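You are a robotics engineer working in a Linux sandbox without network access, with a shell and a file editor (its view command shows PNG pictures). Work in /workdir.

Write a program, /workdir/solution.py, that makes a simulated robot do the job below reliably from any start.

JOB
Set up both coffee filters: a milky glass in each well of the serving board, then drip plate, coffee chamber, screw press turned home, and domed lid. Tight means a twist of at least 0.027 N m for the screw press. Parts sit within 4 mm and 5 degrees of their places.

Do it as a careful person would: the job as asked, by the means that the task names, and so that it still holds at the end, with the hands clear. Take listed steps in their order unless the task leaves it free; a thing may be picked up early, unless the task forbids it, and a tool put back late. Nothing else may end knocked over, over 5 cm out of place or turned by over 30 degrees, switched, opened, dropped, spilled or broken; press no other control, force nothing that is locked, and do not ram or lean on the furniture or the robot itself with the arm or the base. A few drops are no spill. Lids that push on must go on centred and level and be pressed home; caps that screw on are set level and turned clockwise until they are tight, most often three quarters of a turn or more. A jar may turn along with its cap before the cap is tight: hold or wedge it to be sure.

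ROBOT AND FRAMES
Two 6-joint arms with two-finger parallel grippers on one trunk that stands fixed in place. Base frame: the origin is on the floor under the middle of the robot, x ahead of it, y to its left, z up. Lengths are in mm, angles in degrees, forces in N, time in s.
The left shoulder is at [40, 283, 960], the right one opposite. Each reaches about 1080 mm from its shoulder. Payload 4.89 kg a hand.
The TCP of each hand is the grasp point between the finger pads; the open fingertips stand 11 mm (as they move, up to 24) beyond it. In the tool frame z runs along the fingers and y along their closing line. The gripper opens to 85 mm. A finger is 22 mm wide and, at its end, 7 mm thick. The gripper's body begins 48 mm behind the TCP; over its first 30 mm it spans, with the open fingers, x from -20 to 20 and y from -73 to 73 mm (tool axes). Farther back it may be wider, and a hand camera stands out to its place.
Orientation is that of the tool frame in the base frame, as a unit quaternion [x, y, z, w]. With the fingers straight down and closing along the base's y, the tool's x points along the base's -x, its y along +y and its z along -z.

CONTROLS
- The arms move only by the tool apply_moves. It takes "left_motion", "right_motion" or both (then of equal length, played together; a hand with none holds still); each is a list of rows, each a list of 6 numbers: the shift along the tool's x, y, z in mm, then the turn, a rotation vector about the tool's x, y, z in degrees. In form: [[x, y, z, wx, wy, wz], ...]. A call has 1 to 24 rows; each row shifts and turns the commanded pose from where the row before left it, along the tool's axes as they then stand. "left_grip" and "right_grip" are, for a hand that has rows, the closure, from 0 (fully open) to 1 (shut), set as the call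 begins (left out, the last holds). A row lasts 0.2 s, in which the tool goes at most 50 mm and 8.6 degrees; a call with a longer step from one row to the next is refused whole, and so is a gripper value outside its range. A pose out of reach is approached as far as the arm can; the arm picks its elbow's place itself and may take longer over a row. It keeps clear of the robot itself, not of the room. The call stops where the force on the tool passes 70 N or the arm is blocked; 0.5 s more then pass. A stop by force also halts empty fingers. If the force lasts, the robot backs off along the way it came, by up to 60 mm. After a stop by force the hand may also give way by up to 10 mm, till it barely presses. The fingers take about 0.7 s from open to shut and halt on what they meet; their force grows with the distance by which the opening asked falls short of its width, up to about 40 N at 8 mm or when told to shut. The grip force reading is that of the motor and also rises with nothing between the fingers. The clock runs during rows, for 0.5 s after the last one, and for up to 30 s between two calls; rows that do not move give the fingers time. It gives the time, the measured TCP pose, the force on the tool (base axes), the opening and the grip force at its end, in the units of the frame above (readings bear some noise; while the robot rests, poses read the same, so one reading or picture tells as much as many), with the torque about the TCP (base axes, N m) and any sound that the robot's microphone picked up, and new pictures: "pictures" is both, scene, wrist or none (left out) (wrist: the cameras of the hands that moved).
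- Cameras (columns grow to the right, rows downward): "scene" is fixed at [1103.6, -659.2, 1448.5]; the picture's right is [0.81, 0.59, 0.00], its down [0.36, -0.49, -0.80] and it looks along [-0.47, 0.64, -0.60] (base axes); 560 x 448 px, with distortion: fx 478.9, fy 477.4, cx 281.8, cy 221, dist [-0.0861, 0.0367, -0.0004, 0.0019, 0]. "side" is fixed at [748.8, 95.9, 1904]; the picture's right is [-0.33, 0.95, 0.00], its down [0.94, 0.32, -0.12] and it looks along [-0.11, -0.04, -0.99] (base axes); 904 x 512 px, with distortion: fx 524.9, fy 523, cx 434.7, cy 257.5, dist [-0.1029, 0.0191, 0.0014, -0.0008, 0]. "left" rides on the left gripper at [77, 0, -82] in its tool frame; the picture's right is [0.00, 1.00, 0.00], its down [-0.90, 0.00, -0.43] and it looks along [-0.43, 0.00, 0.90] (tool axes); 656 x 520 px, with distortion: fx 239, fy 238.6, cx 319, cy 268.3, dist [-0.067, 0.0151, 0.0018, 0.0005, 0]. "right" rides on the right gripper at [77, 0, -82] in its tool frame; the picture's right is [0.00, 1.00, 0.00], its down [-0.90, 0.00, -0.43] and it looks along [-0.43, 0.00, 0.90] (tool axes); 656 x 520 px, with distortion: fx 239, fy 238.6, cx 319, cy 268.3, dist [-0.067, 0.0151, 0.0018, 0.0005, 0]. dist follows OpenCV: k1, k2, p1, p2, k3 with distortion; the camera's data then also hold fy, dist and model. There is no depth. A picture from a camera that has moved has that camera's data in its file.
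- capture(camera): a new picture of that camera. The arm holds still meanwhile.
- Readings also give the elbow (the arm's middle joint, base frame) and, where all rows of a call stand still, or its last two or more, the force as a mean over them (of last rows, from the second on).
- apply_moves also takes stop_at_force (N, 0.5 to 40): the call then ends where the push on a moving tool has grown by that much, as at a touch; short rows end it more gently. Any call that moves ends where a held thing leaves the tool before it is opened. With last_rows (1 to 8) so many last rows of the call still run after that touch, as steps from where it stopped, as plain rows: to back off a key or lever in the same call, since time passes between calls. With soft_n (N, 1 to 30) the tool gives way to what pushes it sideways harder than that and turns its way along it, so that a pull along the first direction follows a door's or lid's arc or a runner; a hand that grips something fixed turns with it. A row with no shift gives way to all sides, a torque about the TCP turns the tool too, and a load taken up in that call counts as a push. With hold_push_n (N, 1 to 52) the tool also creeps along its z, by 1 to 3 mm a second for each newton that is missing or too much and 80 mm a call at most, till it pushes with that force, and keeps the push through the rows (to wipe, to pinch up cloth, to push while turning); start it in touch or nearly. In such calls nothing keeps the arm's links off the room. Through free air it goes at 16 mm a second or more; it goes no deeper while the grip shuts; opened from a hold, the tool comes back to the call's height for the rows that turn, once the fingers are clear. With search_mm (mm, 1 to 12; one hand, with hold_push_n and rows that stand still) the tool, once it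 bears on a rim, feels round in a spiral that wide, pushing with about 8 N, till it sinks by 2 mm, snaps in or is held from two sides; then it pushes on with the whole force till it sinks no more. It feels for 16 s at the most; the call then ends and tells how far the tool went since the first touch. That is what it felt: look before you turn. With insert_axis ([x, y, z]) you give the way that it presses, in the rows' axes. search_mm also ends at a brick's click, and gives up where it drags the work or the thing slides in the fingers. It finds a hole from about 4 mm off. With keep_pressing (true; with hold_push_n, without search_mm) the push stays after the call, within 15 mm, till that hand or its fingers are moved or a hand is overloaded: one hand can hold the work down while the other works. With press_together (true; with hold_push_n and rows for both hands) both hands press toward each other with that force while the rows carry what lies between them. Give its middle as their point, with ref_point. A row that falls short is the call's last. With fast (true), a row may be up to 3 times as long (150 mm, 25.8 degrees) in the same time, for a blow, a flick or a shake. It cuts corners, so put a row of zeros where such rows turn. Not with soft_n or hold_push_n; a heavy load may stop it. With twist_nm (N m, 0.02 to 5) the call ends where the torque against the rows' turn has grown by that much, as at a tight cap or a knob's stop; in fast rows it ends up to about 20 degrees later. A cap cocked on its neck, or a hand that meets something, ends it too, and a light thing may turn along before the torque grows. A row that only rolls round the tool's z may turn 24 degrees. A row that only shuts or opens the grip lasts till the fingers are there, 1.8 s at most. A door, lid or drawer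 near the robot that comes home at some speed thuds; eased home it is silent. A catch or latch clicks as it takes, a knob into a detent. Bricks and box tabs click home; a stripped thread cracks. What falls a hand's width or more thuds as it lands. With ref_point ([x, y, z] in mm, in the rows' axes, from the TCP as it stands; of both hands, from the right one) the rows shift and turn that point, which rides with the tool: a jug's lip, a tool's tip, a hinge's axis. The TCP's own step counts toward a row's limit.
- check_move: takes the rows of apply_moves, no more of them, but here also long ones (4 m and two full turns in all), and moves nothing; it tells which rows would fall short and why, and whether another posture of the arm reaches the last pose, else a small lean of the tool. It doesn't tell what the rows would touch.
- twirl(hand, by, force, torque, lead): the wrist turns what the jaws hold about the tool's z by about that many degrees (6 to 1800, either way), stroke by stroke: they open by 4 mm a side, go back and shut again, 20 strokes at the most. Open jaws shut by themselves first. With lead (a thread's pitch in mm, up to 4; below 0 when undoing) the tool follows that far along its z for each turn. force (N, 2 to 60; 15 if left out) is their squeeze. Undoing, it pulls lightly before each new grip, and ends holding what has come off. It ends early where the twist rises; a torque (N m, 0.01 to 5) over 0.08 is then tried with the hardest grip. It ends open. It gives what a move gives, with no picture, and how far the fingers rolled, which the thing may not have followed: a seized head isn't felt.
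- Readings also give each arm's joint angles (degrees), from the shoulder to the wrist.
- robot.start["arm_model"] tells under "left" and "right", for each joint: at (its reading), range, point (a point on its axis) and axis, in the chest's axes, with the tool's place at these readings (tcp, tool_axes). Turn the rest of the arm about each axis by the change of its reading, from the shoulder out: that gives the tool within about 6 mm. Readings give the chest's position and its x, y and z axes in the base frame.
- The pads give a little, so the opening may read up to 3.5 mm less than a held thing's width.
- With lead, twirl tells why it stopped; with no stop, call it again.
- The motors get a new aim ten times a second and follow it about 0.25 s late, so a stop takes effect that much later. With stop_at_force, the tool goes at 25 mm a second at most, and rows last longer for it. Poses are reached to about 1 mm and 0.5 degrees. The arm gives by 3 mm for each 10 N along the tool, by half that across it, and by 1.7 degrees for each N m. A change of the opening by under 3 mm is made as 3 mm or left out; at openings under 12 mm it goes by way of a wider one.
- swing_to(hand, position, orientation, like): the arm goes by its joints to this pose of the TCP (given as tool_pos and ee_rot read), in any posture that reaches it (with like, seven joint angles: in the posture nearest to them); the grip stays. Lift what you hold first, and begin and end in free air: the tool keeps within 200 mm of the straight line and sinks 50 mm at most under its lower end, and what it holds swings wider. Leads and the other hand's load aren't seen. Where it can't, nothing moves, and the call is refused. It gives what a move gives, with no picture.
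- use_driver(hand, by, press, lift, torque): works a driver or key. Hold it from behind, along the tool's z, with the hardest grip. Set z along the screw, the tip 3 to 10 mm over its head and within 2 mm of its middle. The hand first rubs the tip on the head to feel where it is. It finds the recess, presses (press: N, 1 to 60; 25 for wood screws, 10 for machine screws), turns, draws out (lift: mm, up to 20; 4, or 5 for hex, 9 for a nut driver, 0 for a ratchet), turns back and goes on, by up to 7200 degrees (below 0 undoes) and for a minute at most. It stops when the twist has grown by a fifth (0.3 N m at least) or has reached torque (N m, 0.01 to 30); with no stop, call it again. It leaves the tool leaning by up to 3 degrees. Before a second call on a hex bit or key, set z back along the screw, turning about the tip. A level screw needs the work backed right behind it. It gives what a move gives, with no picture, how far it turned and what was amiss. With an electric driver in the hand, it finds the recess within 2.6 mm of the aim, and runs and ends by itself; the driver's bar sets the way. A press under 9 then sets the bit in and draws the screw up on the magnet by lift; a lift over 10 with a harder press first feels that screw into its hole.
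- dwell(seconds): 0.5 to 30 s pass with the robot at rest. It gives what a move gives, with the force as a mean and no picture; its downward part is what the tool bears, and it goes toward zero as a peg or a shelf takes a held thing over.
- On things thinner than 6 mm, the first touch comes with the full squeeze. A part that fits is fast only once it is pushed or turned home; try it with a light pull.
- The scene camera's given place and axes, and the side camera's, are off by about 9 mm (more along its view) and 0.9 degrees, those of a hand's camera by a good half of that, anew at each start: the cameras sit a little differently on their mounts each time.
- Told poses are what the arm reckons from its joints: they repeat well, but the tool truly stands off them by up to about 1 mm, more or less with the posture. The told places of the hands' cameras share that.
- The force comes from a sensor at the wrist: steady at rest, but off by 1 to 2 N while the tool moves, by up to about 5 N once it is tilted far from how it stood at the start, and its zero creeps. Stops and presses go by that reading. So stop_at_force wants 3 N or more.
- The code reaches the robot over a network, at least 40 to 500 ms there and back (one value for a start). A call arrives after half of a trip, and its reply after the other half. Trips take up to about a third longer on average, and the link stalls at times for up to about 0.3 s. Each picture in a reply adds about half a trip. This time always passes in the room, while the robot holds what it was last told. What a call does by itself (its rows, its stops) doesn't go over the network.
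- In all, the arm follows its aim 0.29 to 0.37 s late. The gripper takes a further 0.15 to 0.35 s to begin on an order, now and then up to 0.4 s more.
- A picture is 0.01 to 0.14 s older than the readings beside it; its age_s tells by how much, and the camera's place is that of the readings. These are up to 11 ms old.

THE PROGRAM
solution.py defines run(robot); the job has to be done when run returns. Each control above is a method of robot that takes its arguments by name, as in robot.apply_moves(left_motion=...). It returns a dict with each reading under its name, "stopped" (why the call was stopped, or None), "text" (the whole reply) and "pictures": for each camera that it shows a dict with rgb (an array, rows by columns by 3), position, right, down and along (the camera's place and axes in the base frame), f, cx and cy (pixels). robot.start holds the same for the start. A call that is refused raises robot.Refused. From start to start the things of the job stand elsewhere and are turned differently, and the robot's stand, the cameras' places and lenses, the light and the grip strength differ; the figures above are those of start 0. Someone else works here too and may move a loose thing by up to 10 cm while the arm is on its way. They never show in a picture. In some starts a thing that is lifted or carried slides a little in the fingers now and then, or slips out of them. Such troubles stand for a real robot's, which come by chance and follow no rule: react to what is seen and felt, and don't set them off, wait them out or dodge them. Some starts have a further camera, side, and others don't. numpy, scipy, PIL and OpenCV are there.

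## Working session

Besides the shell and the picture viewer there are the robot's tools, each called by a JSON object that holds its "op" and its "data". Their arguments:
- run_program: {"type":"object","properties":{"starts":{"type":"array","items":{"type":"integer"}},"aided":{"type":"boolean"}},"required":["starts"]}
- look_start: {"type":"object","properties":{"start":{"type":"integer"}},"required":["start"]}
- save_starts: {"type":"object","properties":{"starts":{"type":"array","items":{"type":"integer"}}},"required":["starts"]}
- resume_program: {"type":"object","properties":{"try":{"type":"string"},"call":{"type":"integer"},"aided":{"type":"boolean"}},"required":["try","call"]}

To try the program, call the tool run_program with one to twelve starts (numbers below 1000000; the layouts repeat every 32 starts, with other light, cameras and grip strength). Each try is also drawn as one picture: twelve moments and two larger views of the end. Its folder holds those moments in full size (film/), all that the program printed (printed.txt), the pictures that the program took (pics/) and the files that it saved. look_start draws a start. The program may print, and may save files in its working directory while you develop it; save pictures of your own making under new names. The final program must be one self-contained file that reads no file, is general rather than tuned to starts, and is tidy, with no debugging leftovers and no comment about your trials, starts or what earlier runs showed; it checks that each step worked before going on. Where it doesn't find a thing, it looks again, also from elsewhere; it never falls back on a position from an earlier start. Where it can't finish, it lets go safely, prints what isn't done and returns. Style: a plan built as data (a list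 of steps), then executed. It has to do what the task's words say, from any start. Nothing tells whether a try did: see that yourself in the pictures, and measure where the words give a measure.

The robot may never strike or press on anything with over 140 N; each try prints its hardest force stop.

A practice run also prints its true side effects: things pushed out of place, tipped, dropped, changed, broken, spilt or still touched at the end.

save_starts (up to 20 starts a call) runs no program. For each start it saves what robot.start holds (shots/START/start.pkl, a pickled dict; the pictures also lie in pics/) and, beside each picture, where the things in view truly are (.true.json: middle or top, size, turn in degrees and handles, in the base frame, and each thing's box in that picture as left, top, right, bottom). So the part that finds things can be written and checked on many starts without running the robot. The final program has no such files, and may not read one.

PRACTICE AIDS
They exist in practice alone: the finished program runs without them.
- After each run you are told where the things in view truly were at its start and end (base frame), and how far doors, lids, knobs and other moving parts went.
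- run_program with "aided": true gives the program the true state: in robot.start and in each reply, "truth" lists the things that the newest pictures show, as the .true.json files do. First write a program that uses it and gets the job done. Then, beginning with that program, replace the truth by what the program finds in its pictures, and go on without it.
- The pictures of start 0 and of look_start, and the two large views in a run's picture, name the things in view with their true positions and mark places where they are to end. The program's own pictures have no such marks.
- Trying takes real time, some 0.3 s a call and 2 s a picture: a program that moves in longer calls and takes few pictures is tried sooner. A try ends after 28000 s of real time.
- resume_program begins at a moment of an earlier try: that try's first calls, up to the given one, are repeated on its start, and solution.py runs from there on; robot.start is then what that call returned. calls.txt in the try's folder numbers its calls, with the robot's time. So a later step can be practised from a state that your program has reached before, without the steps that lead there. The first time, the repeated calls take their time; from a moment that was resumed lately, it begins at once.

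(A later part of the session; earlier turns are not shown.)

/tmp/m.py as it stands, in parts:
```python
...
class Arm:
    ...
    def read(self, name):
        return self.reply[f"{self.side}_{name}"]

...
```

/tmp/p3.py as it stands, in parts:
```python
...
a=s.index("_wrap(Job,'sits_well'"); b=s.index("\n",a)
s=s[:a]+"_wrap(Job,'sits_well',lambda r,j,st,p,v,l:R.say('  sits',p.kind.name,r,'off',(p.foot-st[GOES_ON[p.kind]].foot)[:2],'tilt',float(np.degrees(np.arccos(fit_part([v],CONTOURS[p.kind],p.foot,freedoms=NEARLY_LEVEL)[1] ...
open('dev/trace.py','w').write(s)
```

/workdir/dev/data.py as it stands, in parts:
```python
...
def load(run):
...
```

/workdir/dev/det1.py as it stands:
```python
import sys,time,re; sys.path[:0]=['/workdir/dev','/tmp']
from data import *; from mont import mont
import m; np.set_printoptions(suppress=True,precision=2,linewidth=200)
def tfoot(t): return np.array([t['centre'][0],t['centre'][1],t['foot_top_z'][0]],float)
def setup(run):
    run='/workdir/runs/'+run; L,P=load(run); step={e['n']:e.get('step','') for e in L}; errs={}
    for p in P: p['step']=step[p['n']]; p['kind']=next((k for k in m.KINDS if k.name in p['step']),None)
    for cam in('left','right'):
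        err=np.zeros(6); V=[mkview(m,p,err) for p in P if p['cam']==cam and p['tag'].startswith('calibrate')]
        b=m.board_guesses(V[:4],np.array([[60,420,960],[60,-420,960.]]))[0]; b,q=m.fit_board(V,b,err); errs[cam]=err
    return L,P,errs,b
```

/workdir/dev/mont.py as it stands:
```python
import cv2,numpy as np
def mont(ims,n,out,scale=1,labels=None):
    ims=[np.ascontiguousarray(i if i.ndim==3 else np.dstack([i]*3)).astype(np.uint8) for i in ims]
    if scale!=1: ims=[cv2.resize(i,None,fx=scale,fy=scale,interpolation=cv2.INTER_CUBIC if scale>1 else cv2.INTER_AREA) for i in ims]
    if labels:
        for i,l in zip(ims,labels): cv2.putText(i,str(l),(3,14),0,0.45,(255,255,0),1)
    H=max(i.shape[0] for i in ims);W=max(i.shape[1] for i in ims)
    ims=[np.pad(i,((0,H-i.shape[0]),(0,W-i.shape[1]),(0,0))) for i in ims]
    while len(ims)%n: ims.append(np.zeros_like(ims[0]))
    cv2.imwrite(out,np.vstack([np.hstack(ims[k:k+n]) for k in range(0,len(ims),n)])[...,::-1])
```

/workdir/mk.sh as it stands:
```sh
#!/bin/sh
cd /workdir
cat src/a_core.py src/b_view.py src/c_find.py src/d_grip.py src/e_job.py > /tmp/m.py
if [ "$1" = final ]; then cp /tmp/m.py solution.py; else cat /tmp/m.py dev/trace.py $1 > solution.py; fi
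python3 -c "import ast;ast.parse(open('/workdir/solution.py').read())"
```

```bash
cd /workdir && python3 - <<'E'
import glob,os,json,re,numpy as np
for r in ('052_start22','052_start23','052_start24','052_start25','053_start27','053_start28'):
    out=[]
    for f in sorted(glob.glob('runs/%s/pics/*.json'%r)):
        n,cam=os.path.basename(f)[:-5].split('_')[:2]
        j=json.load(open(f))
        if int(n)>=18 and cam in('left','right'): out.append('%s%s:%d'%(int(n),cam[0],j['position'][2]))
    print(r,' '.join(out),'\n', [os.path.basename(f) for f in glob.glob('runs/%s/pics/000*.png'%r)])
E
```

```text
052_start22 18l:1034 20l:1044 23l:1033 24l:1064 26l:1101 27l:1081 30r:1027 31r:1016 33r:958 34r:958 36r:1010 37r:987 43r:1041 46l:1025 48l:1018 49l:957 50l:957 52l:1009 53l:986 59l:1039 62r:1004 63r:928 64r:899 66r:899 67r:1026 68r:1004 74r:1030 77l:1000 78l:922 79l:893 80l:893 82l:1021 83l:999 89l:1024 91r:1010 92r:974 94r:928 95r:928 96r:1070 97r:1046 103r:1085 105l:1011 107l:975 108l:928 109l:928 110l:1069 111l:1046 117l:1086 119r:1005 121r:954 122r:921 123r:921 124r:1112 125r:1088 132r:1092 133r:1105 243r:1104 245l:1001 246l:955 247l:921 249l:921 250l:1111 251l:1089 257l:1092 258l:1105 368l:1104 371r:1002 372r:943 373r:917 374r:918 375r:1107 376r:1085 382r:1107 384l:1004 385l:943 387l:918 388l:918 389l:1107 390l:1085 396l:1107 398r:1124 400l:1125 
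 ['000_scene.png', '000_left.png', '000_right.png', '000_side.png']
052_start23 19l:1035 20l:1047 24l:1036 25l:1065 27l:1103 28l:1105 30l:1028 32l:1017 33l:958 35l:958 36l:1010 38l:987 44l:1041 45l:1026 48r:1028 50r:1016 51r:958 52r:958 54r:1010 55r:988 61r:1042 64r:1037 65r:961 66r:934 67r:934 69r:1061 70r:1039 76r:1065 79l:1007 80l:928 81l:899 82l:899 84l:1027 85l:1004 91l:1030 93r:1018 94r:982 96r:935 97r:935 98r:1076 99r:1054 105r:1092 107l:1017 109l:982 110l:935 111l:935 112l:1075 114l:1053 119l:1091 120l:1017 122l:969 123l:935 124l:935 125l:1125 126l:1103 133l:1106 135r:1106 249r:1105 251l:1018 252l:969 253l:936 254l:936 255l:1127 256l:1102 263l:1108 265r:1105 375r:1105 378l:985 379l:928 380l:901 381l:901 382l:1092 383l:1068 389l:1092 390l:1014 391l:956 393l:931 394l:931 395l:1139 396l:1098 402l:1121 404r:1126 405r:1126 
 ['000_scene.png', '000_left.png', '000_right.png', '000_side.png']
052_start24 19l:1034 20l:1046 24l:1035 25l:1077 27l:1103 28l:1096 31r:1028 32r:1018 34r:957 35r:957 37r:1010 38r:986 44r:1040 47l:1026 49l:1018 50l:957 51l:957 53l:1009 54l:989 60l:1042 63r:1005 64r:929 66r:900 67r:901 68r:1028 70r:1006 75r:1032 78l:1004 79l:929 81l:900 82l:900 83l:1027 84l:1005 90l:1032 93r:1021 94r:983 95r:936 96r:936 97r:964 101r:1026 102r:1079 103r:1079 104r:1079 105r:1079 107r:1033 109r:1034 110r:1034 111r:1018 112r:982 113r:936 115r:936 116r:1076 117r:1054 123r:1093 125l:1017 126l:982 127l:936 129l:937 130l:1077 131l:1055 137l:1094 139r:1018 140r:970 141r:936 142r:936 143r:1126 145r:1104 151r:1110 152r:1105 260r:1105 262l:1013 264l:962 265l:929 266l:929 267l:1120 268l:1096 274l:1100 277r:1106 386r:1105 387r:1017 388r:957 389r:932 390r:932 391r:1122 392r:1100 398r:1123 400l:1011 401l:951 403l:925 404l:925 405l:1115 406l:1095 412l:1119 414r:1125 415r:1127 
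 ['000_scene.png', '000_left.png', '000_right.png', '000_side.png']
052_start25 19r:1070 22l:1020 23l:1042 25l:1052 28l:1040 31r:1027 32r:1017 34r:958 35r:958 37r:1010 38r:988 44r:1043 47l:1029 49l:1016 50l:957 51l:957 53l:1009 54l:986 60l:1040 64r:1039 65r:961 69r:949 71r:977 72r:899 73r:871 76r:984 77r:907 78r:879 79r:880 81r:1007 82r:984 88r:1012 90l:1006 91l:928 93l:900 94l:900 95l:1029 96l:1005 102l:1030 105l:1045 106l:1010 107l:964 108l:964 109l:1105 111l:1083 116l:1121 119l:1017 120l:982 121l:936 122l:936 123l:1077 125l:1054 130l:1093 132r:1019 134r:969 135r:935 136r:935 137r:1126 138r:1103 145r:1106 146r:1105 253r:1105 255l:1018 256l:970 258l:935 259l:935 260l:1124 261l:1102 267l:1106 269r:1106 378r:1104 381l:1008 382l:951 383l:925 384l:925 385l:1115 386l:1092 392l:1114 393l:1016 394l:957 395l:931 396l:931 398l:1138 399l:1097 405l:1121 407r:1126 408r:1125 
 ['000_scene.png', '000_left.png', '000_right.png', '000_side.png']
053_start27 19l:1027 20l:1038 24l:1027 25l:1070 27l:1095 28l:1087 32r:1027 33r:1016 35r:958 36r:958 38r:1010 39r:988 45r:1041 48l:1027 50l:1015 51l:957 52l:957 54l:1009 55l:987 61l:1041 64r:1006 65r:928 66r:899 68r:899 69r:1028 70r:1004 76r:1030 79l:1003 80l:927 81l:899 82l:899 84l:1027 85l:1005 91l:1031 93r:1018 94r:982 96r:935 97r:935 98r:1076 99r:1053 105r:1093 107l:1018 109l:982 111l:1017 112l:1016 113l:980 114l:935 116l:935 117l:1112 118l:1053 124l:1091 126r:1017 127r:969 128r:934 130r:934 131r:1124 132r:1102 139r:1105 140r:1105 251r:1104 253l:1011 254l:961 255l:928 256l:928 257l:1117 258l:1096 265l:1099 267r:1106 394r:1104 395r:1015 396r:955 397r:932 398r:932 399r:1122 400r:1098 407r:1121 409l:1009 410l:949 411l:924 412l:924 413l:1115 414l:1090 420l:1112 423r:1125 424r:1125 
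 ['000_scene.png', '000_left.png', '000_right.png', '000_side.png']
053_start28 19l:1026 20l:1038 24l:1026 25l:1068 27l:1095 28l:1086 32r:1027 33r:1017 35r:957 36r:957 38r:1009 39r:986 45r:1040 48l:1028 50l:1017 51l:957 52l:957 54l:1009 55l:1008 57l:1073 58l:1071 65l:1056 66l:1078 67l:1079 68l:1079 70l:1078 71l:1047 73l:1047 74l:1027 75l:1017 76l:958 78l:958 79l:1010 80l:986 86l:1040 88r:1005 90r:929 91r:899 92r:899 93r:1026 94r:1004 100r:1031 102l:1005 104l:929 105l:900 106l:900 107l:1027 108l:1006 114l:1031 116r:1017 118r:982 119r:935 120r:936 121r:1076 122r:1054 128r:1093 130l:1018 131l:982 133l:936 134l:936 135l:1078 136l:1054 137l:1077 138l:1054 144l:1094 146r:1018 147r:969 149r:935 150r:935 151r:1125 152r:1102 159r:1105 160r:1105 271r:1104 274l:1012 275l:963 276l:928 277l:928 278l:1118 279l:1096 286l:1099 288r:1106 397r:1104 398r:1015 399r:956 400r:931 401r:931 402r:1120 403r:1099 409r:1121 411l:1009 412l:950 414l:925 415l:925 416l:1115 417l:1092 423l:1114 425r:1124 426r:1125 
 ['000_scene.png', '000_left.png', '000_right.png', '000_side.png']
```

```bash
cd /workdir && python3 - <<'E'
import sys,glob,cv2; sys.path.insert(0,'dev')
from mont import mont
def go(items,out):
    ims=[];lab=[]
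    for r,ns in items:
        for n in ns:
            f=glob.glob('runs/%s/pics/%03d_*.png'%(r,n))[0]; ims.append(cv2.imread(f)[...,::-1]); lab.append('%s #%d'%(r[-2:],n))
    mont(ims,4,out,0.6,lab)
go([('052_start24',(96,97,101,102,107,111,116,123)),('053_start27',(107,109,111,112))],'/tmp/a.png')
go([('053_start28',(52,54,55,57,58,65,66,71,74,86,135,136,137,138,144)),('052_start25',(64,65,69,71,72))],'/tmp/b.png')
E
```

```text
(no output)
```

View /tmp/a.png

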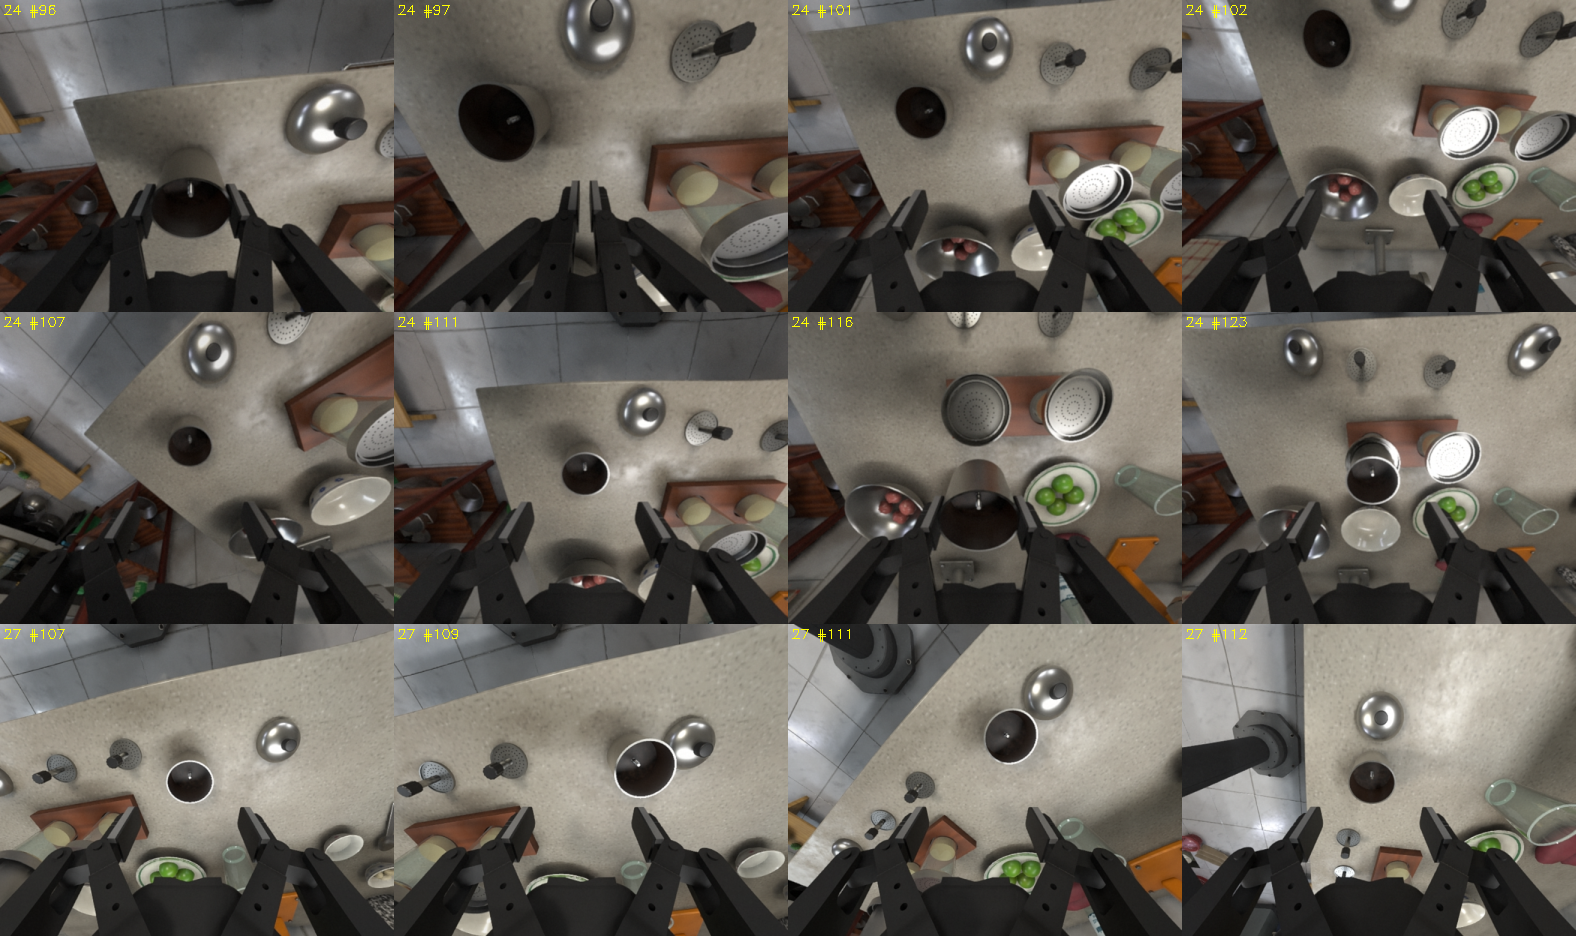

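View /tmp/b.png

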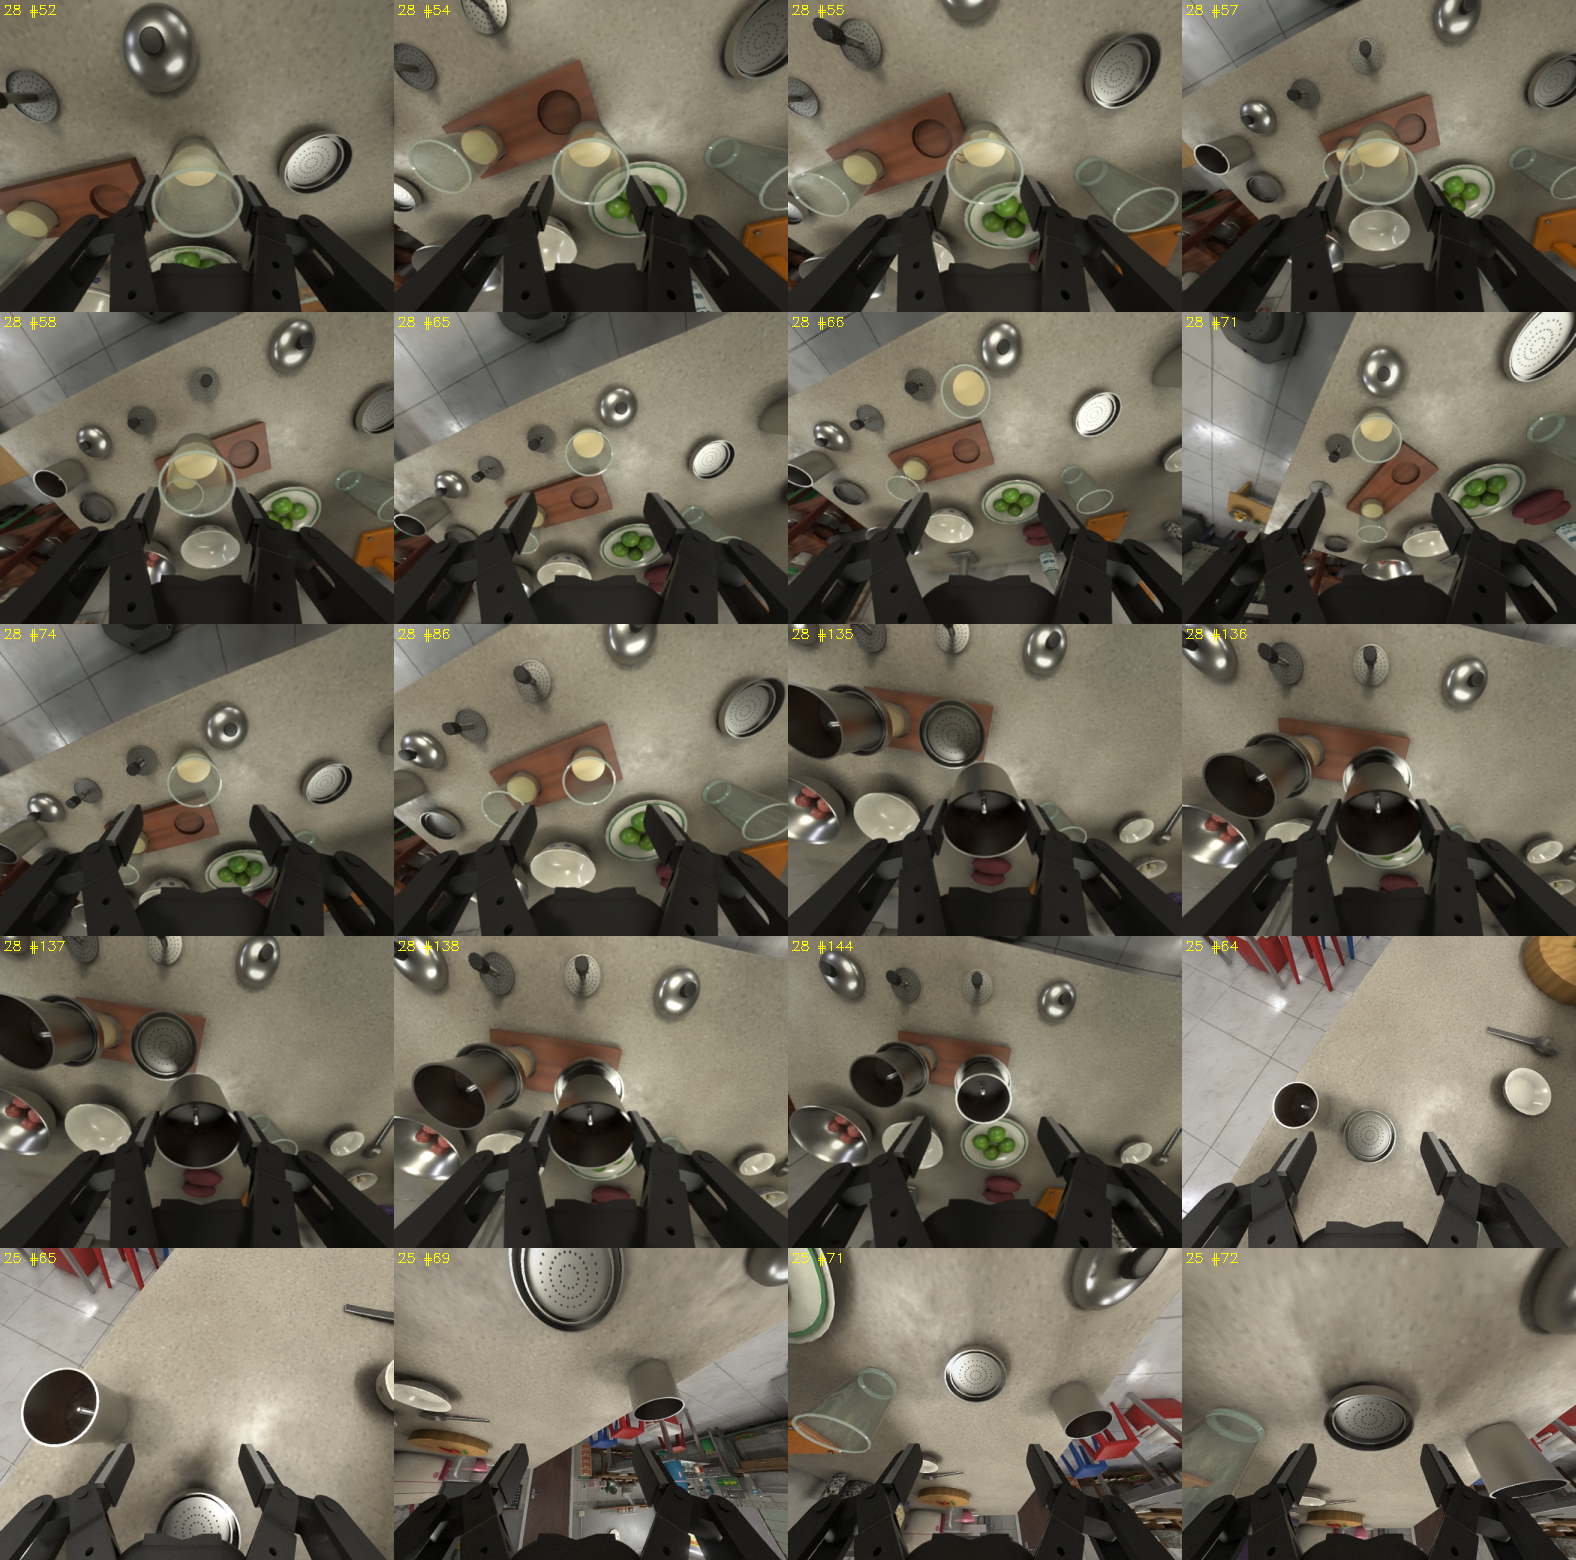

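{"op": "run_program", "data": {"starts": [1217,1219,1223,1226,1228,1237]}}

```text
start 1217: the program ran to its end; ended at 800 s after 358 calls; force stops 0; side effects: none; picture: runs/054_start1217/film.png
truly, at the start (base frame, mm): milky glass middle [807.0, -146.0, 842.0], turned 22.0 degrees; drip plate middle [947.0, -36.0, 809.0], turned -16.0 degrees; coffee chamber middle [1026.0, -168.0, 830.0], turned 34.0 degrees; domed lid middle [740.0, -26.0, 818.0], turned 169.0 degrees; milky glass middle [448.0, -186.0, 842.0], turned 104.0 degrees; drip plate middle [332.0, -175.0, 809.0], turned 171.0 degrees; coffee chamber middle [347.0, -48.0, 830.0], turned -14.0 degrees; domed lid middle [478.0, -78.0, 818.0], turned 80.0 degrees; screw press middle [896.0, -200.0, 823.0], turned 18.0 degrees; screw press middle [643.0, -42.0, 823.0], turned -42.0 degrees; mixing bowl middle [570.0, -350.0, 827.0], turned -180.0 degrees; lime half middle [760.0, -371.0, 820.0], turned 0.0 degrees; lime half middle [728.0, -340.0, 821.0], turned -90.0 degrees; sweet potato middle [820.0, -490.0, 821.0], turned 180.0 degrees; lime plate middle [760.0, -340.0, 812.0], turned -180.0 degrees; sweet potato middle [820.0, -550.0, 820.0], turned -180.0 degrees
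truly, at the end (base frame, mm): milky glass middle [700.0, -154.0, 850.0], turned 21.0 degrees; drip plate middle [699.0, -155.0, 896.0], turned -90.0 degrees; coffee chamber middle [698.0, -155.0, 925.0], turned -32.0 degrees; domed lid middle [698.0, -155.0, 968.0], turned 160.0 degrees; milky glass middle [584.0, -154.0, 850.0], turned 111.0 degrees; drip plate middle [584.0, -156.0, 896.0], turned 111.0 degrees; coffee chamber middle [583.0, -156.0, 925.0], turned -70.0 degrees; domed lid middle [583.0, -156.0, 968.0], turned 81.0 degrees; screw press middle [698.0, -155.0, 940.0], turned -47.0 degrees; screw press middle [583.0, -156.0, 940.0], turned -116.0 degrees; pork piece middle [416.0, -349.0, 825.0], turned 90.0 degrees; pork piece middle [390.0, -378.0, 824.0], turned 0.0 degrees; pork bowl middle [390.0, -350.0, 833.0], turned 180.0 degrees; pork piece middle [390.0, -322.0, 824.0], turned 180.0 degrees; pork piece middle [362.0, -350.0, 824.0], turned -90.0 degrees; mixing bowl middle [570.0, -350.0, 827.0], turned -180.0 degrees
truly, parts that move: utensil drawer slides from 0 (shut) to 315 (open) mm: 0 at the start, 0 to 0 on the way, 0 at the end
Both filters are set up.

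start 1219: the program ran to its end; ended at 744 s after 359 calls; force stops 0; side effects: none; picture: runs/054_start1219/film.png
truly, at the start (base frame, mm): milky glass middle [845.0, 185.0, 842.0], turned -64.0 degrees; drip plate middle [868.0, 319.0, 809.0], turned -162.0 degrees; coffee chamber middle [718.0, 372.0, 830.0], turned 16.0 degrees; domed lid middle [725.0, 160.0, 818.0], turned 133.0 degrees; milky glass middle [835.0, -169.0, 842.0], turned -93.0 degrees; drip plate middle [899.0, -272.0, 809.0], turned -78.0 degrees; coffee chamber middle [726.0, -338.0, 830.0], turned 83.0 degrees; domed lid middle [740.0, -203.0, 818.0], turned -158.0 degrees; screw press middle [706.0, 15.0, 823.0], turned -97.0 degrees; screw press middle [700.0, -91.0, 823.0], turned -43.0 degrees
truly, at the end (base frame, mm): milky glass middle [855.0, 47.0, 850.0], turned -76.0 degrees; drip plate middle [856.0, 47.0, 896.0], turned 119.0 degrees; coffee chamber middle [856.0, 47.0, 925.0], turned -84.0 degrees; domed lid middle [856.0, 47.0, 968.0], turned 127.0 degrees; milky glass middle [854.0, -70.0, 850.0], turned -89.0 degrees; drip plate middle [854.0, -69.0, 896.0], turned -145.0 degrees; coffee chamber middle [854.0, -70.0, 925.0], turned 20.0 degrees; domed lid middle [854.0, -69.0, 968.0], turned -151.0 degrees; screw press middle [856.0, 47.0, 940.0], turned -176.0 degrees; screw press middle [854.0, -70.0, 940.0], turned -112.0 degrees
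truly, parts that move: utensil drawer slides from 0 (shut) to 315 (open) mm: 0 at the start, 0 to 0 on the way, 0 at the end; spoon drawer slides from 0 (shut) to 315 (open) mm: 0 at the start, 0 to 0 on the way, 0 at the end
Both filters are set up.

start 1223: the program ran to its end; ended at 815 s after 384 calls; force stops 0; side effects: none; picture: runs/054_start1223/film.png
truly, at the start (base frame, mm): milky glass middle [804.0, 128.0, 842.0], turned 165.0 degrees; drip plate middle [850.0, 297.0, 809.0], turned -66.0 degrees; coffee chamber middle [722.0, 322.0, 830.0], turned 11.0 degrees; domed lid middle [692.0, 176.0, 818.0], turned -179.0 degrees; milky glass middle [827.0, -230.0, 842.0], turned 84.0 degrees; drip plate middle [816.0, -346.0, 809.0], turned -98.0 degrees; coffee chamber middle [695.0, -387.0, 830.0], turned -141.0 degrees; domed lid middle [678.0, -187.0, 818.0], turned 7.0 degrees; screw press middle [710.0, 39.0, 823.0], turned -104.0 degrees; screw press middle [668.0, -59.0, 823.0], turned -126.0 degrees; serving board middle [805.0, -60.0, 809.0], turned -90.0 degrees
truly, at the end (base frame, mm): milky glass middle [807.0, -2.0, 850.0], turned 154.0 degrees; drip plate middle [807.0, -2.0, 896.0], turned -132.0 degrees; coffee chamber middle [807.0, -1.0, 925.0], turned -63.0 degrees; domed lid middle [807.0, -1.0, 968.0], turned 172.0 degrees; milky glass middle [805.0, -119.0, 850.0], turned 89.0 degrees; drip plate middle [803.0, -119.0, 896.0], turned 175.0 degrees; coffee chamber middle [804.0, -119.0, 925.0], turned 141.0 degrees; domed lid middle [804.0, -119.0, 968.0], turned 10.0 degrees; screw press middle [807.0, -1.0, 940.0], turned -169.0 degrees; screw press middle [804.0, -119.0, 940.0], turned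 143.0 degrees
truly, parts that move: utensil drawer slides from 0 (shut) to 315 (open) mm: 0 at the start, 0 to 0 on the way, 0 at the end; spoon drawer slides from 0 (shut) to 315 (open) mm: 0 at the start, 0 to 0 on the way, 0 at the end
Both filters are set up.

start 1226: the program ran to its end; ended at 780 s after 404 calls; force stops 0; side effects: none; picture: runs/054_start1226/film.png
truly, at the start (base frame, mm): milky glass middle [825.0, 147.0, 842.0], turned -101.0 degrees; drip plate middle [882.0, 273.0, 809.0], turned 79.0 degrees; coffee chamber middle [768.0, 324.0, 830.0], turned -95.0 degrees; domed lid middle [685.0, 95.0, 818.0], turned 155.0 degrees; milky glass middle [895.0, -186.0, 842.0], turned -146.0 degrees; drip plate middle [893.0, -339.0, 809.0], turned 75.0 degrees; coffee chamber middle [735.0, -314.0, 830.0], turned -97.0 degrees; domed lid middle [723.0, -219.0, 818.0], turned 2.0 degrees; screw press middle [766.0, -33.0, 823.0], turned 79.0 degrees; screw press middle [687.0, -78.0, 823.0], turned -160.0 degrees
truly, at the end (base frame, mm): milky glass middle [854.0, 47.0, 850.0], turned -110.0 degrees; drip plate middle [855.0, 47.0, 896.0], turned -3.0 degrees; coffee chamber middle [855.0, 47.0, 925.0], turned -163.0 degrees; domed lid middle [855.0, 47.0, 968.0], turned 155.0 degrees; milky glass middle [855.0, -69.0, 850.0], turned -140.0 degrees; drip plate middle [853.0, -69.0, 896.0], turned 14.0 degrees; coffee chamber middle [854.0, -69.0, 925.0], turned -146.0 degrees; domed lid middle [854.0, -69.0, 968.0], turned 12.0 degrees; screw press middle [854.0, -69.0, 940.0], turned 10.0 degrees; screw press middle [855.0, 47.0, 940.0], turned 134.0 degrees
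truly, parts that move: utensil drawer slides from 0 (shut) to 315 (open) mm: 0 at the start, 0 to 0 on the way, 0 at the end; spoon drawer slides from 0 (shut) to 315 (open) mm: 0 at the start, 0 to 0 on the way, 0 at the end
Both filters are set up.

start 1228: the program ran to its end; ended at 361 s after 80 calls; force stops 0; side effects: none; picture: runs/054_start1228/film.png
truly, at the start (base frame, mm): milky glass middle [830.0, 98.0, 842.0], turned -83.0 degrees; drip plate middle [828.0, 247.0, 809.0], turned -87.0 degrees; coffee chamber middle [752.0, 398.0, 830.0], turned -90.0 degrees; domed lid middle [710.0, 240.0, 818.0], turned -78.0 degrees; milky glass middle [790.0, -253.0, 842.0], turned -5.0 degrees; drip plate middle [843.0, -372.0, 809.0], turned -81.0 degrees; coffee chamber middle [686.0, -366.0, 830.0], turned -50.0 degrees; domed lid middle [668.0, -202.0, 818.0], turned -151.0 degrees; screw press middle [699.0, 85.0, 823.0], turned -121.0 degrees; screw press middle [691.0, -2.0, 823.0], turned 87.0 degrees; juice glass middle [950.0, 215.0, 848.0], turned -90.0 degrees; serving board middle [805.0, -60.0, 809.0], turned -90.0 degrees
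truly, at the end (base frame, mm): milky glass middle [935.0, -49.0, 829.0], turned -153.0 degrees; drip plate middle [828.0, 247.0, 809.0], turned -87.0 degrees; coffee chamber middle [752.0, 398.0, 830.0], turned -90.0 degrees; domed lid middle [710.0, 240.0, 818.0], turned -78.0 degrees; milky glass middle [806.0, -119.0, 850.0], turned 4.0 degrees; drip plate middle [843.0, -372.0, 809.0], turned -81.0 degrees; coffee chamber middle [686.0, -366.0, 830.0], turned -50.0 degrees; domed lid middle [668.0, -202.0, 818.0], turned -151.0 degrees; screw press middle [699.0, 85.0, 823.0], turned -121.0 degrees; screw press middle [691.0, -2.0, 823.0], turned 87.0 degrees
truly, parts that move: utensil drawer slides from 0 (shut) to 315 (open) mm: 0 at the start, 0 to 0 on the way, 0 at the end; spoon drawer slides from 0 (shut) to 315 (open) mm: 0 at the start, 0 to 0 on the way, 0 at the end
Could not set the milky glass of filter 2: the milky glass is not to be found.
Not done: set the milky glass of filter 2; set the drip plate of filter 1; set the drip plate of filter 2; set the coffee chamber of filter 1; set the coffee chamber of filter 2; set the screw press of filter 1; turn the screw press of filter 1 home; set the screw press of filter 2; turn the screw press of filter 2 home; set the domed lid of filter 1; set the domed lid of filter 2; inspect both filters.

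start 1237: the program ran to its end; ended at 788 s after 354 calls; force stops 0; side effects: none; picture: runs/054_start1237/film.png
truly, at the start (base frame, mm): milky glass middle [841.0, -122.0, 842.0], turned -17.0 degrees; drip plate middle [1065.0, -149.0, 809.0], turned -175.0 degrees; coffee chamber middle [1002.0, 6.0, 830.0], turned 116.0 degrees; domed lid middle [763.0, 27.0, 818.0], turned 116.0 degrees; milky glass middle [452.0, -149.0, 842.0], turned 165.0 degrees; drip plate middle [318.0, -132.0, 809.0], turned 180.0 degrees; coffee chamber middle [314.0, -19.0, 830.0], turned 59.0 degrees; domed lid middle [410.0, 54.0, 818.0], turned -177.0 degrees; screw press middle [472.0, -41.0, 823.0], turned -103.0 degrees; screw press middle [653.0, 57.0, 823.0], turned -35.0 degrees; mixing bowl middle [570.0, -300.0, 827.0], turned -180.0 degrees; pork piece middle [417.0, -299.0, 825.0], turned 90.0 degrees; lime half middle [728.0, -290.0, 821.0], turned -90.0 degrees; pork piece middle [390.0, -328.0, 824.0], turned 0.0 degrees; pork bowl middle [390.0, -300.0, 833.0], turned -180.0 degrees; pork piece middle [390.0, -272.0, 824.0], turned -180.0 degrees
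truly, at the end (base frame, mm): milky glass middle [699.0, -105.0, 850.0], turned -15.0 degrees; drip plate middle [698.0, -105.0, 896.0], turned 112.0 degrees; coffee chamber middle [698.0, -105.0, 925.0], turned -11.0 degrees; domed lid middle [698.0, -105.0, 968.0], turned 105.0 degrees; milky glass middle [584.0, -104.0, 850.0], turned 172.0 degrees; drip plate middle [584.0, -106.0, 896.0], turned 99.0 degrees; coffee chamber middle [583.0, -105.0, 925.0], turned -14.0 degrees; domed lid middle [583.0, -105.0, 968.0], turned 180.0 degrees; screw press middle [583.0, -105.0, 940.0], turned 174.0 degrees; screw press middle [698.0, -105.0, 940.0], turned -112.0 degrees; pork piece middle [390.0, -328.0, 824.0], turned 0.0 degrees; pork piece middle [417.0, -299.0, 825.0], turned 90.0 degrees; pork bowl middle [390.0, -300.0, 833.0], turned -180.0 degrees; pork piece middle [362.0, -300.0, 824.0], turned -90.0 degrees; pork piece middle [390.0, -272.0, 824.0], turned -180.0 degrees; mixing bowl middle [570.0, -300.0, 827.0], turned -180.0 degrees
truly, parts that move: utensil drawer slides from 0 (shut) to 315 (open) mm: 0 at the start, 0 to 0 on the way, 0 at the end; spoon drawer slides from 0 (shut) to 315 (open) mm: 0 at the start, 0 to 0 on the way, 0 at the end
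Both filters are set up.
```

```bash
cd /workdir && python3 - <<'E'
import sys,glob,cv2,os,json; sys.path.insert(0,'dev')
from mont import mont
F=[f for f in sorted(glob.glob('runs/054_start1228/pics/*.png')) if int(os.path.basename(f)[:3])>=46]
print([os.path.basename(f)[:5] for f in F],len(F))
ims=[cv2.imread(f)[...,::-1] for f in F]
mont(ims[:20],4,'/tmp/a.png',0.6,[os.path.basename(f)[:5] for f in F[:20]])
print(open('runs/054_start1228/calls.txt').read().replace(' s apply_moves\n','s | ')[-700:])
print(open(F[0][:-4]+'.json').read())
E
cat dev/data.py
```

```text
['046_l', '048_l', '049_l', '050_l', '052_l', '055_l', '057_l', '058_l', '059_l', '060_l', '064_r', '065_r', '068_l', '069_l', '070_l', '071_l', '074_r', '075_r', '077_l', '079_l', '080_l', '081_l', '082_l', '084_l', '085_l', '086_l', '087_l', '089_l', '090_l', '091_l', '094_r', '095_r', '096_r', '097_r', '098_r', '100_r', '101_r', '102_r', '103_r', '105_r'] 40
s | 23 105.2s | 24 107.3s | 25 110.5s | 26 112.6s | 27 113.5s | 28 115.7s | 29 117.0s | 30 118.8s | 31 120.0s | 32 123.6s | 33 127.4s | 34 129.2s | 35 132.7s | 36 134.8s | 37 137.5s | 38 139.4s | 39 141.2s | 40 142.4s | 41 144.3s | 42 146.2s | 43 148.3s | 44 150.4s | 45 171.4s | 46 175.7s | 47 179.1s | 48 182.3s | 49 186.3s | 50 187.6s | 51 189.4s | 52 190.7s | 53 208.2s | 54 212.5s | 55 216.0s | 56 219.1s | 57 223.1s | 58 225.0s | 59 227.1s | 60 229.1s | 61 247.9s | 62 250.0s | 63 252.1s | 64 254.2s | 65 271.7s | 66 273.8s | 67 275.8s | 68 277.9s | 69 298.3s | 70 301.7s | 71 303.8s | 72 305.9s | 73 308.0s | 74 327.4s | 75 329.3s | 76 331.2s | 77 333.3s | 78 354.6s | 79 358.1s | 80 361.3s | 
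{"position": [756.4, 114.7, 1027.2], "right": [0.2311, 0.9729, 0.0008], "down": [0.8811, -0.2096, 0.424], "along": [0.4127, -0.0972, -0.9057], "f": 239.0, "cx": 319.0, "cy": 268.3, "fy": 238.6, "dist": [-0.067, 0.0151, 0.0018, 0.0005, 0], "model": "radial", "age_s": 0.034}
import pickle,json,cv2,numpy as np,glob,os
def load(run):
    L=pickle.load(open(f'{run}/log.pkl','rb')); out=[]
    files={c:sorted(glob.glob(f'{run}/pics/*_{c}.png'),key=lambda f:int(os.path.basename(f).split('_')[0])) for c in('left','right','scene','side')}
    last=L[0]['reply']
    for i,e in enumerate(L):
        if 'left_tool_pos' in e['reply']: last=e['reply']
        for cam in e['pics']:
            if not files[cam]: continue
            f=files[cam].pop(0)[:-4]
            out.append(dict(n=e['n'],tag=e['tag'],cam=cam,file=f,truth=e['reply'].get('truth'),reply=last))
    return L,out
def picture(d):
    j=json.load(open(d['file']+'.json')); j['rgb']=cv2.imread(d['file']+'.png')[...,::-1].copy(); return j
def mkview(m,d,err):
    from scipy.spatial.transform import Rotation
    v=m.View(picture(d),err)
    if d['cam'] in('left','right'):
        r=d['reply']; c=d['cam']
        a=np.radians(25.5); N=np.array([[0,1,0],[-np.cos(a),0,-np.sin(a)],[-np.sin(a),0,np.cos(a)]]).T
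        A=v.told_axes@N.T; v.hand=v.told_place-A@[76.9,0,-81.1],A
        v.cover(m.hand_balls(r[c+'_grip_width']))
    v.d=d
    return v
def draw(v,pts,col,im=None,sc=1):
    if im is None: im=cv2.resize((v.rgb*(0.5+0.5*v.clear[...,None])).astype(np.uint8),None,fx=sc,fy=sc,interpolation=cv2.INTER_CUBIC)
    for p in v.project(pts):
        if abs(p).max()<3000: cv2.circle(im,(int(((p[0]+.5)*sc-.5)*16),int(((p[1]+.5)*sc-.5)*16)),12,col,-1,cv2.LINE_AA,4)
    return im
```

View /tmp/a.png

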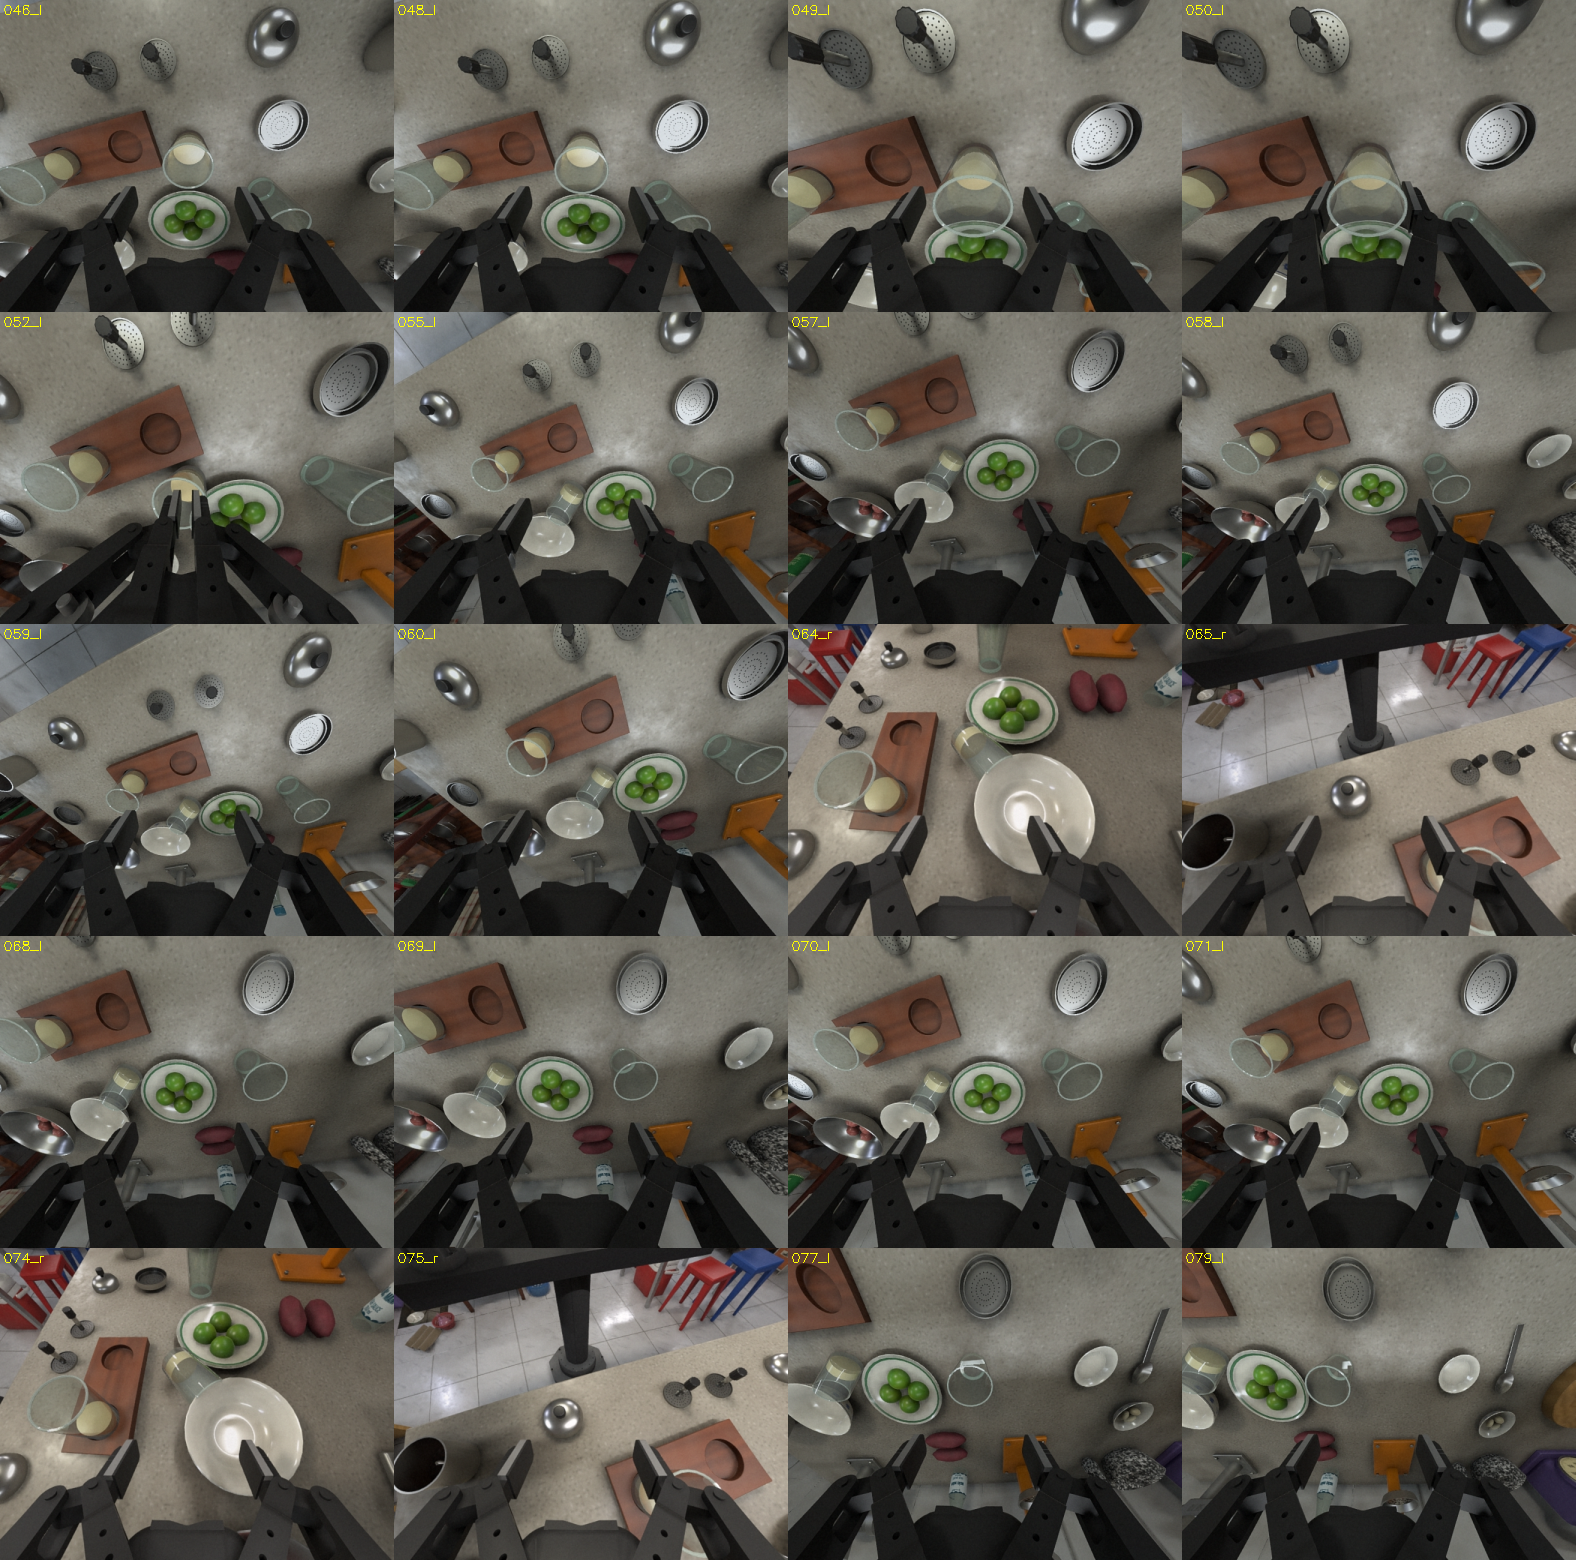

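```bash
cd /workdir && ./mk.sh && cat dev/mkresume2.py && cat dev/reach2.py | head -40
```

```text
# mkresume.py RUN CALL KIND -> /tmp/xr.py : fakes the Job's knowledge at that call from the truth, searches for KIND, and goes on with the plan
import sys; sys.path[:0]=['/workdir/dev']
from det1 import *
run,n,kname=sys.argv[1],int(sys.argv[2]),sys.argv[3]; L,P,errs,b=setup(run); kind=getattr(m,kname)
wells={}
for cam in errs: wells[cam]=m.wells_of(m.fit_board([mkview(m,p,errs[cam]) for p in P if p['cam']==cam and p['tag'].startswith('calibrate')],b)[0])
tr=open('/workdir/runs/%s/trace.txt'%run).read().split('\n')
num=lambda l:[float(x) for x in l[l.index('[')+1:l.index(']')].split()]
first=[(l.split('part ')[1].split(' [')[0],num(l)) for l in tr if '   part ' in l]; clutter=[num(l) for l in tr if '   clutter' in l]
B=[num(l) for l in tr if ' board [' in l and l.count('[')==2]; board=np.r_[b[:3],B[0][3]]
done=[l.split('== ')[1] for l in tr if '== ' in l and int(l.split()[0])<n]; drop=[float(x) for x in sys.argv[4:7]]
took=[num(l) for l in tr if 'reach True' in l and int(l.split()[0])<=n]; kinds=[]; 
for l in tr:
    if '== ' in l: cur=l
    if 'reach True' in l and int(l.split()[0])<=n: kinds.append((cur,num(l)))
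loose=list(first); seen=set()
for cur,at in kinds:
    if cur not in seen: seen.add(cur); loose.remove(min([p for p in loose if p[0] in cur],key=lambda p:np.linalg.norm(np.subtract(p[1][:2],at[:2]))))
open('/tmp/xr.py','w').write(f'''
def _fake(job):
    K={{k.name:k for k in KINDS}}; job.take_board(np.array({board.tolist()})); job.high_up=1060.0
    for arm in job.arms: arm.camera_error[:]={ {c:e.tolist() for c,e in errs.items()} }[arm.side]; arm.wells=np.array({ {c:w.tolist() for c,w in wells.items()} }[arm.side])
    w=job.world; w.clutter=np.reshape({clutter},(-1,4)); w.places=[np.array(p) for _,p in {first}]; w.loose=[Part(K[k],np.array(p)) for k,p in {loose}]
    for title in {done[3:-1]}:
        k=[k for k in KINDS if k.name in title][0]; st=w.stacks[int(title.split('filter ')[1][0])-1]
        st[k]=Part(k,st[GOES_ON[k]].foot+(HOME_RISE if 'turn' in title else k.rise)*UP)
    arm=min(job.arms,key=lambda a:np.linalg.norm(a.pose[:3]-{drop})); job.withdraw(arm,40)
    part=Part({kname},np.r_[{drop[:2]},w.top]); w.loose.append(part); job.search(part); job.carry_to(w.stacks[{int(done[-1][-1])-1}],part)
_make_plan=lambda:[Step('resume',_fake)]
''')
print(done[-1],loose)
import sys; sys.path[:0]=['/workdir/dev']
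from reach1 import *
K={k.name:k for k in (m.WELL,*m.KINDS)}
def load_world(f,w):
    d=pickle.load(open(f,'rb')); w.top=d['top']; w.clutter=d['clutter']; w.places=d['places']
    w.loose=[m.Part(K[k],f,u) for k,f,u in d['loose']]; w.stacks=[{K[k]:m.Part(K[k],f,u) for k,f,u in s} for s in d['stacks']]
if __name__=='__main__':
  load_world('runs/048_start21/world_69.pkl' if glob.glob('runs/048_start21/world_69.pkl') else sorted(glob.glob('runs/048_start21/world_*.pkl'))[-1],w)
  p=next(p for p in w.loose if p.kind is m.PLATE); a=arms[1]; k=p.kind; obs=w.around(p); lift=m.hover_height(w,p)-10
  for lean in (35,40,45,-35,-40,-45,-50):
    T=np.arange(-180,181,7.5); off=m.grip_offset(k,lean); poses=m.hand_at(p.foot,off,a.heading(p.foot)+T,lean)
    sp=np.minimum(a.wrist(poses)[2],a.wrist(m.raised(poses,lift))[2]); gap=a.clearance(poses,85,obs); roll=a.wrist(poses)[3]
    print(lean,[(float(t),int(s),int(g),int(r)) for t,s,g,r in zip(T,sp,gap,roll) if s>-3])
    print('    set',m.setting_poses(a,p,w.stacks[1],off,lean)[1].min())
```

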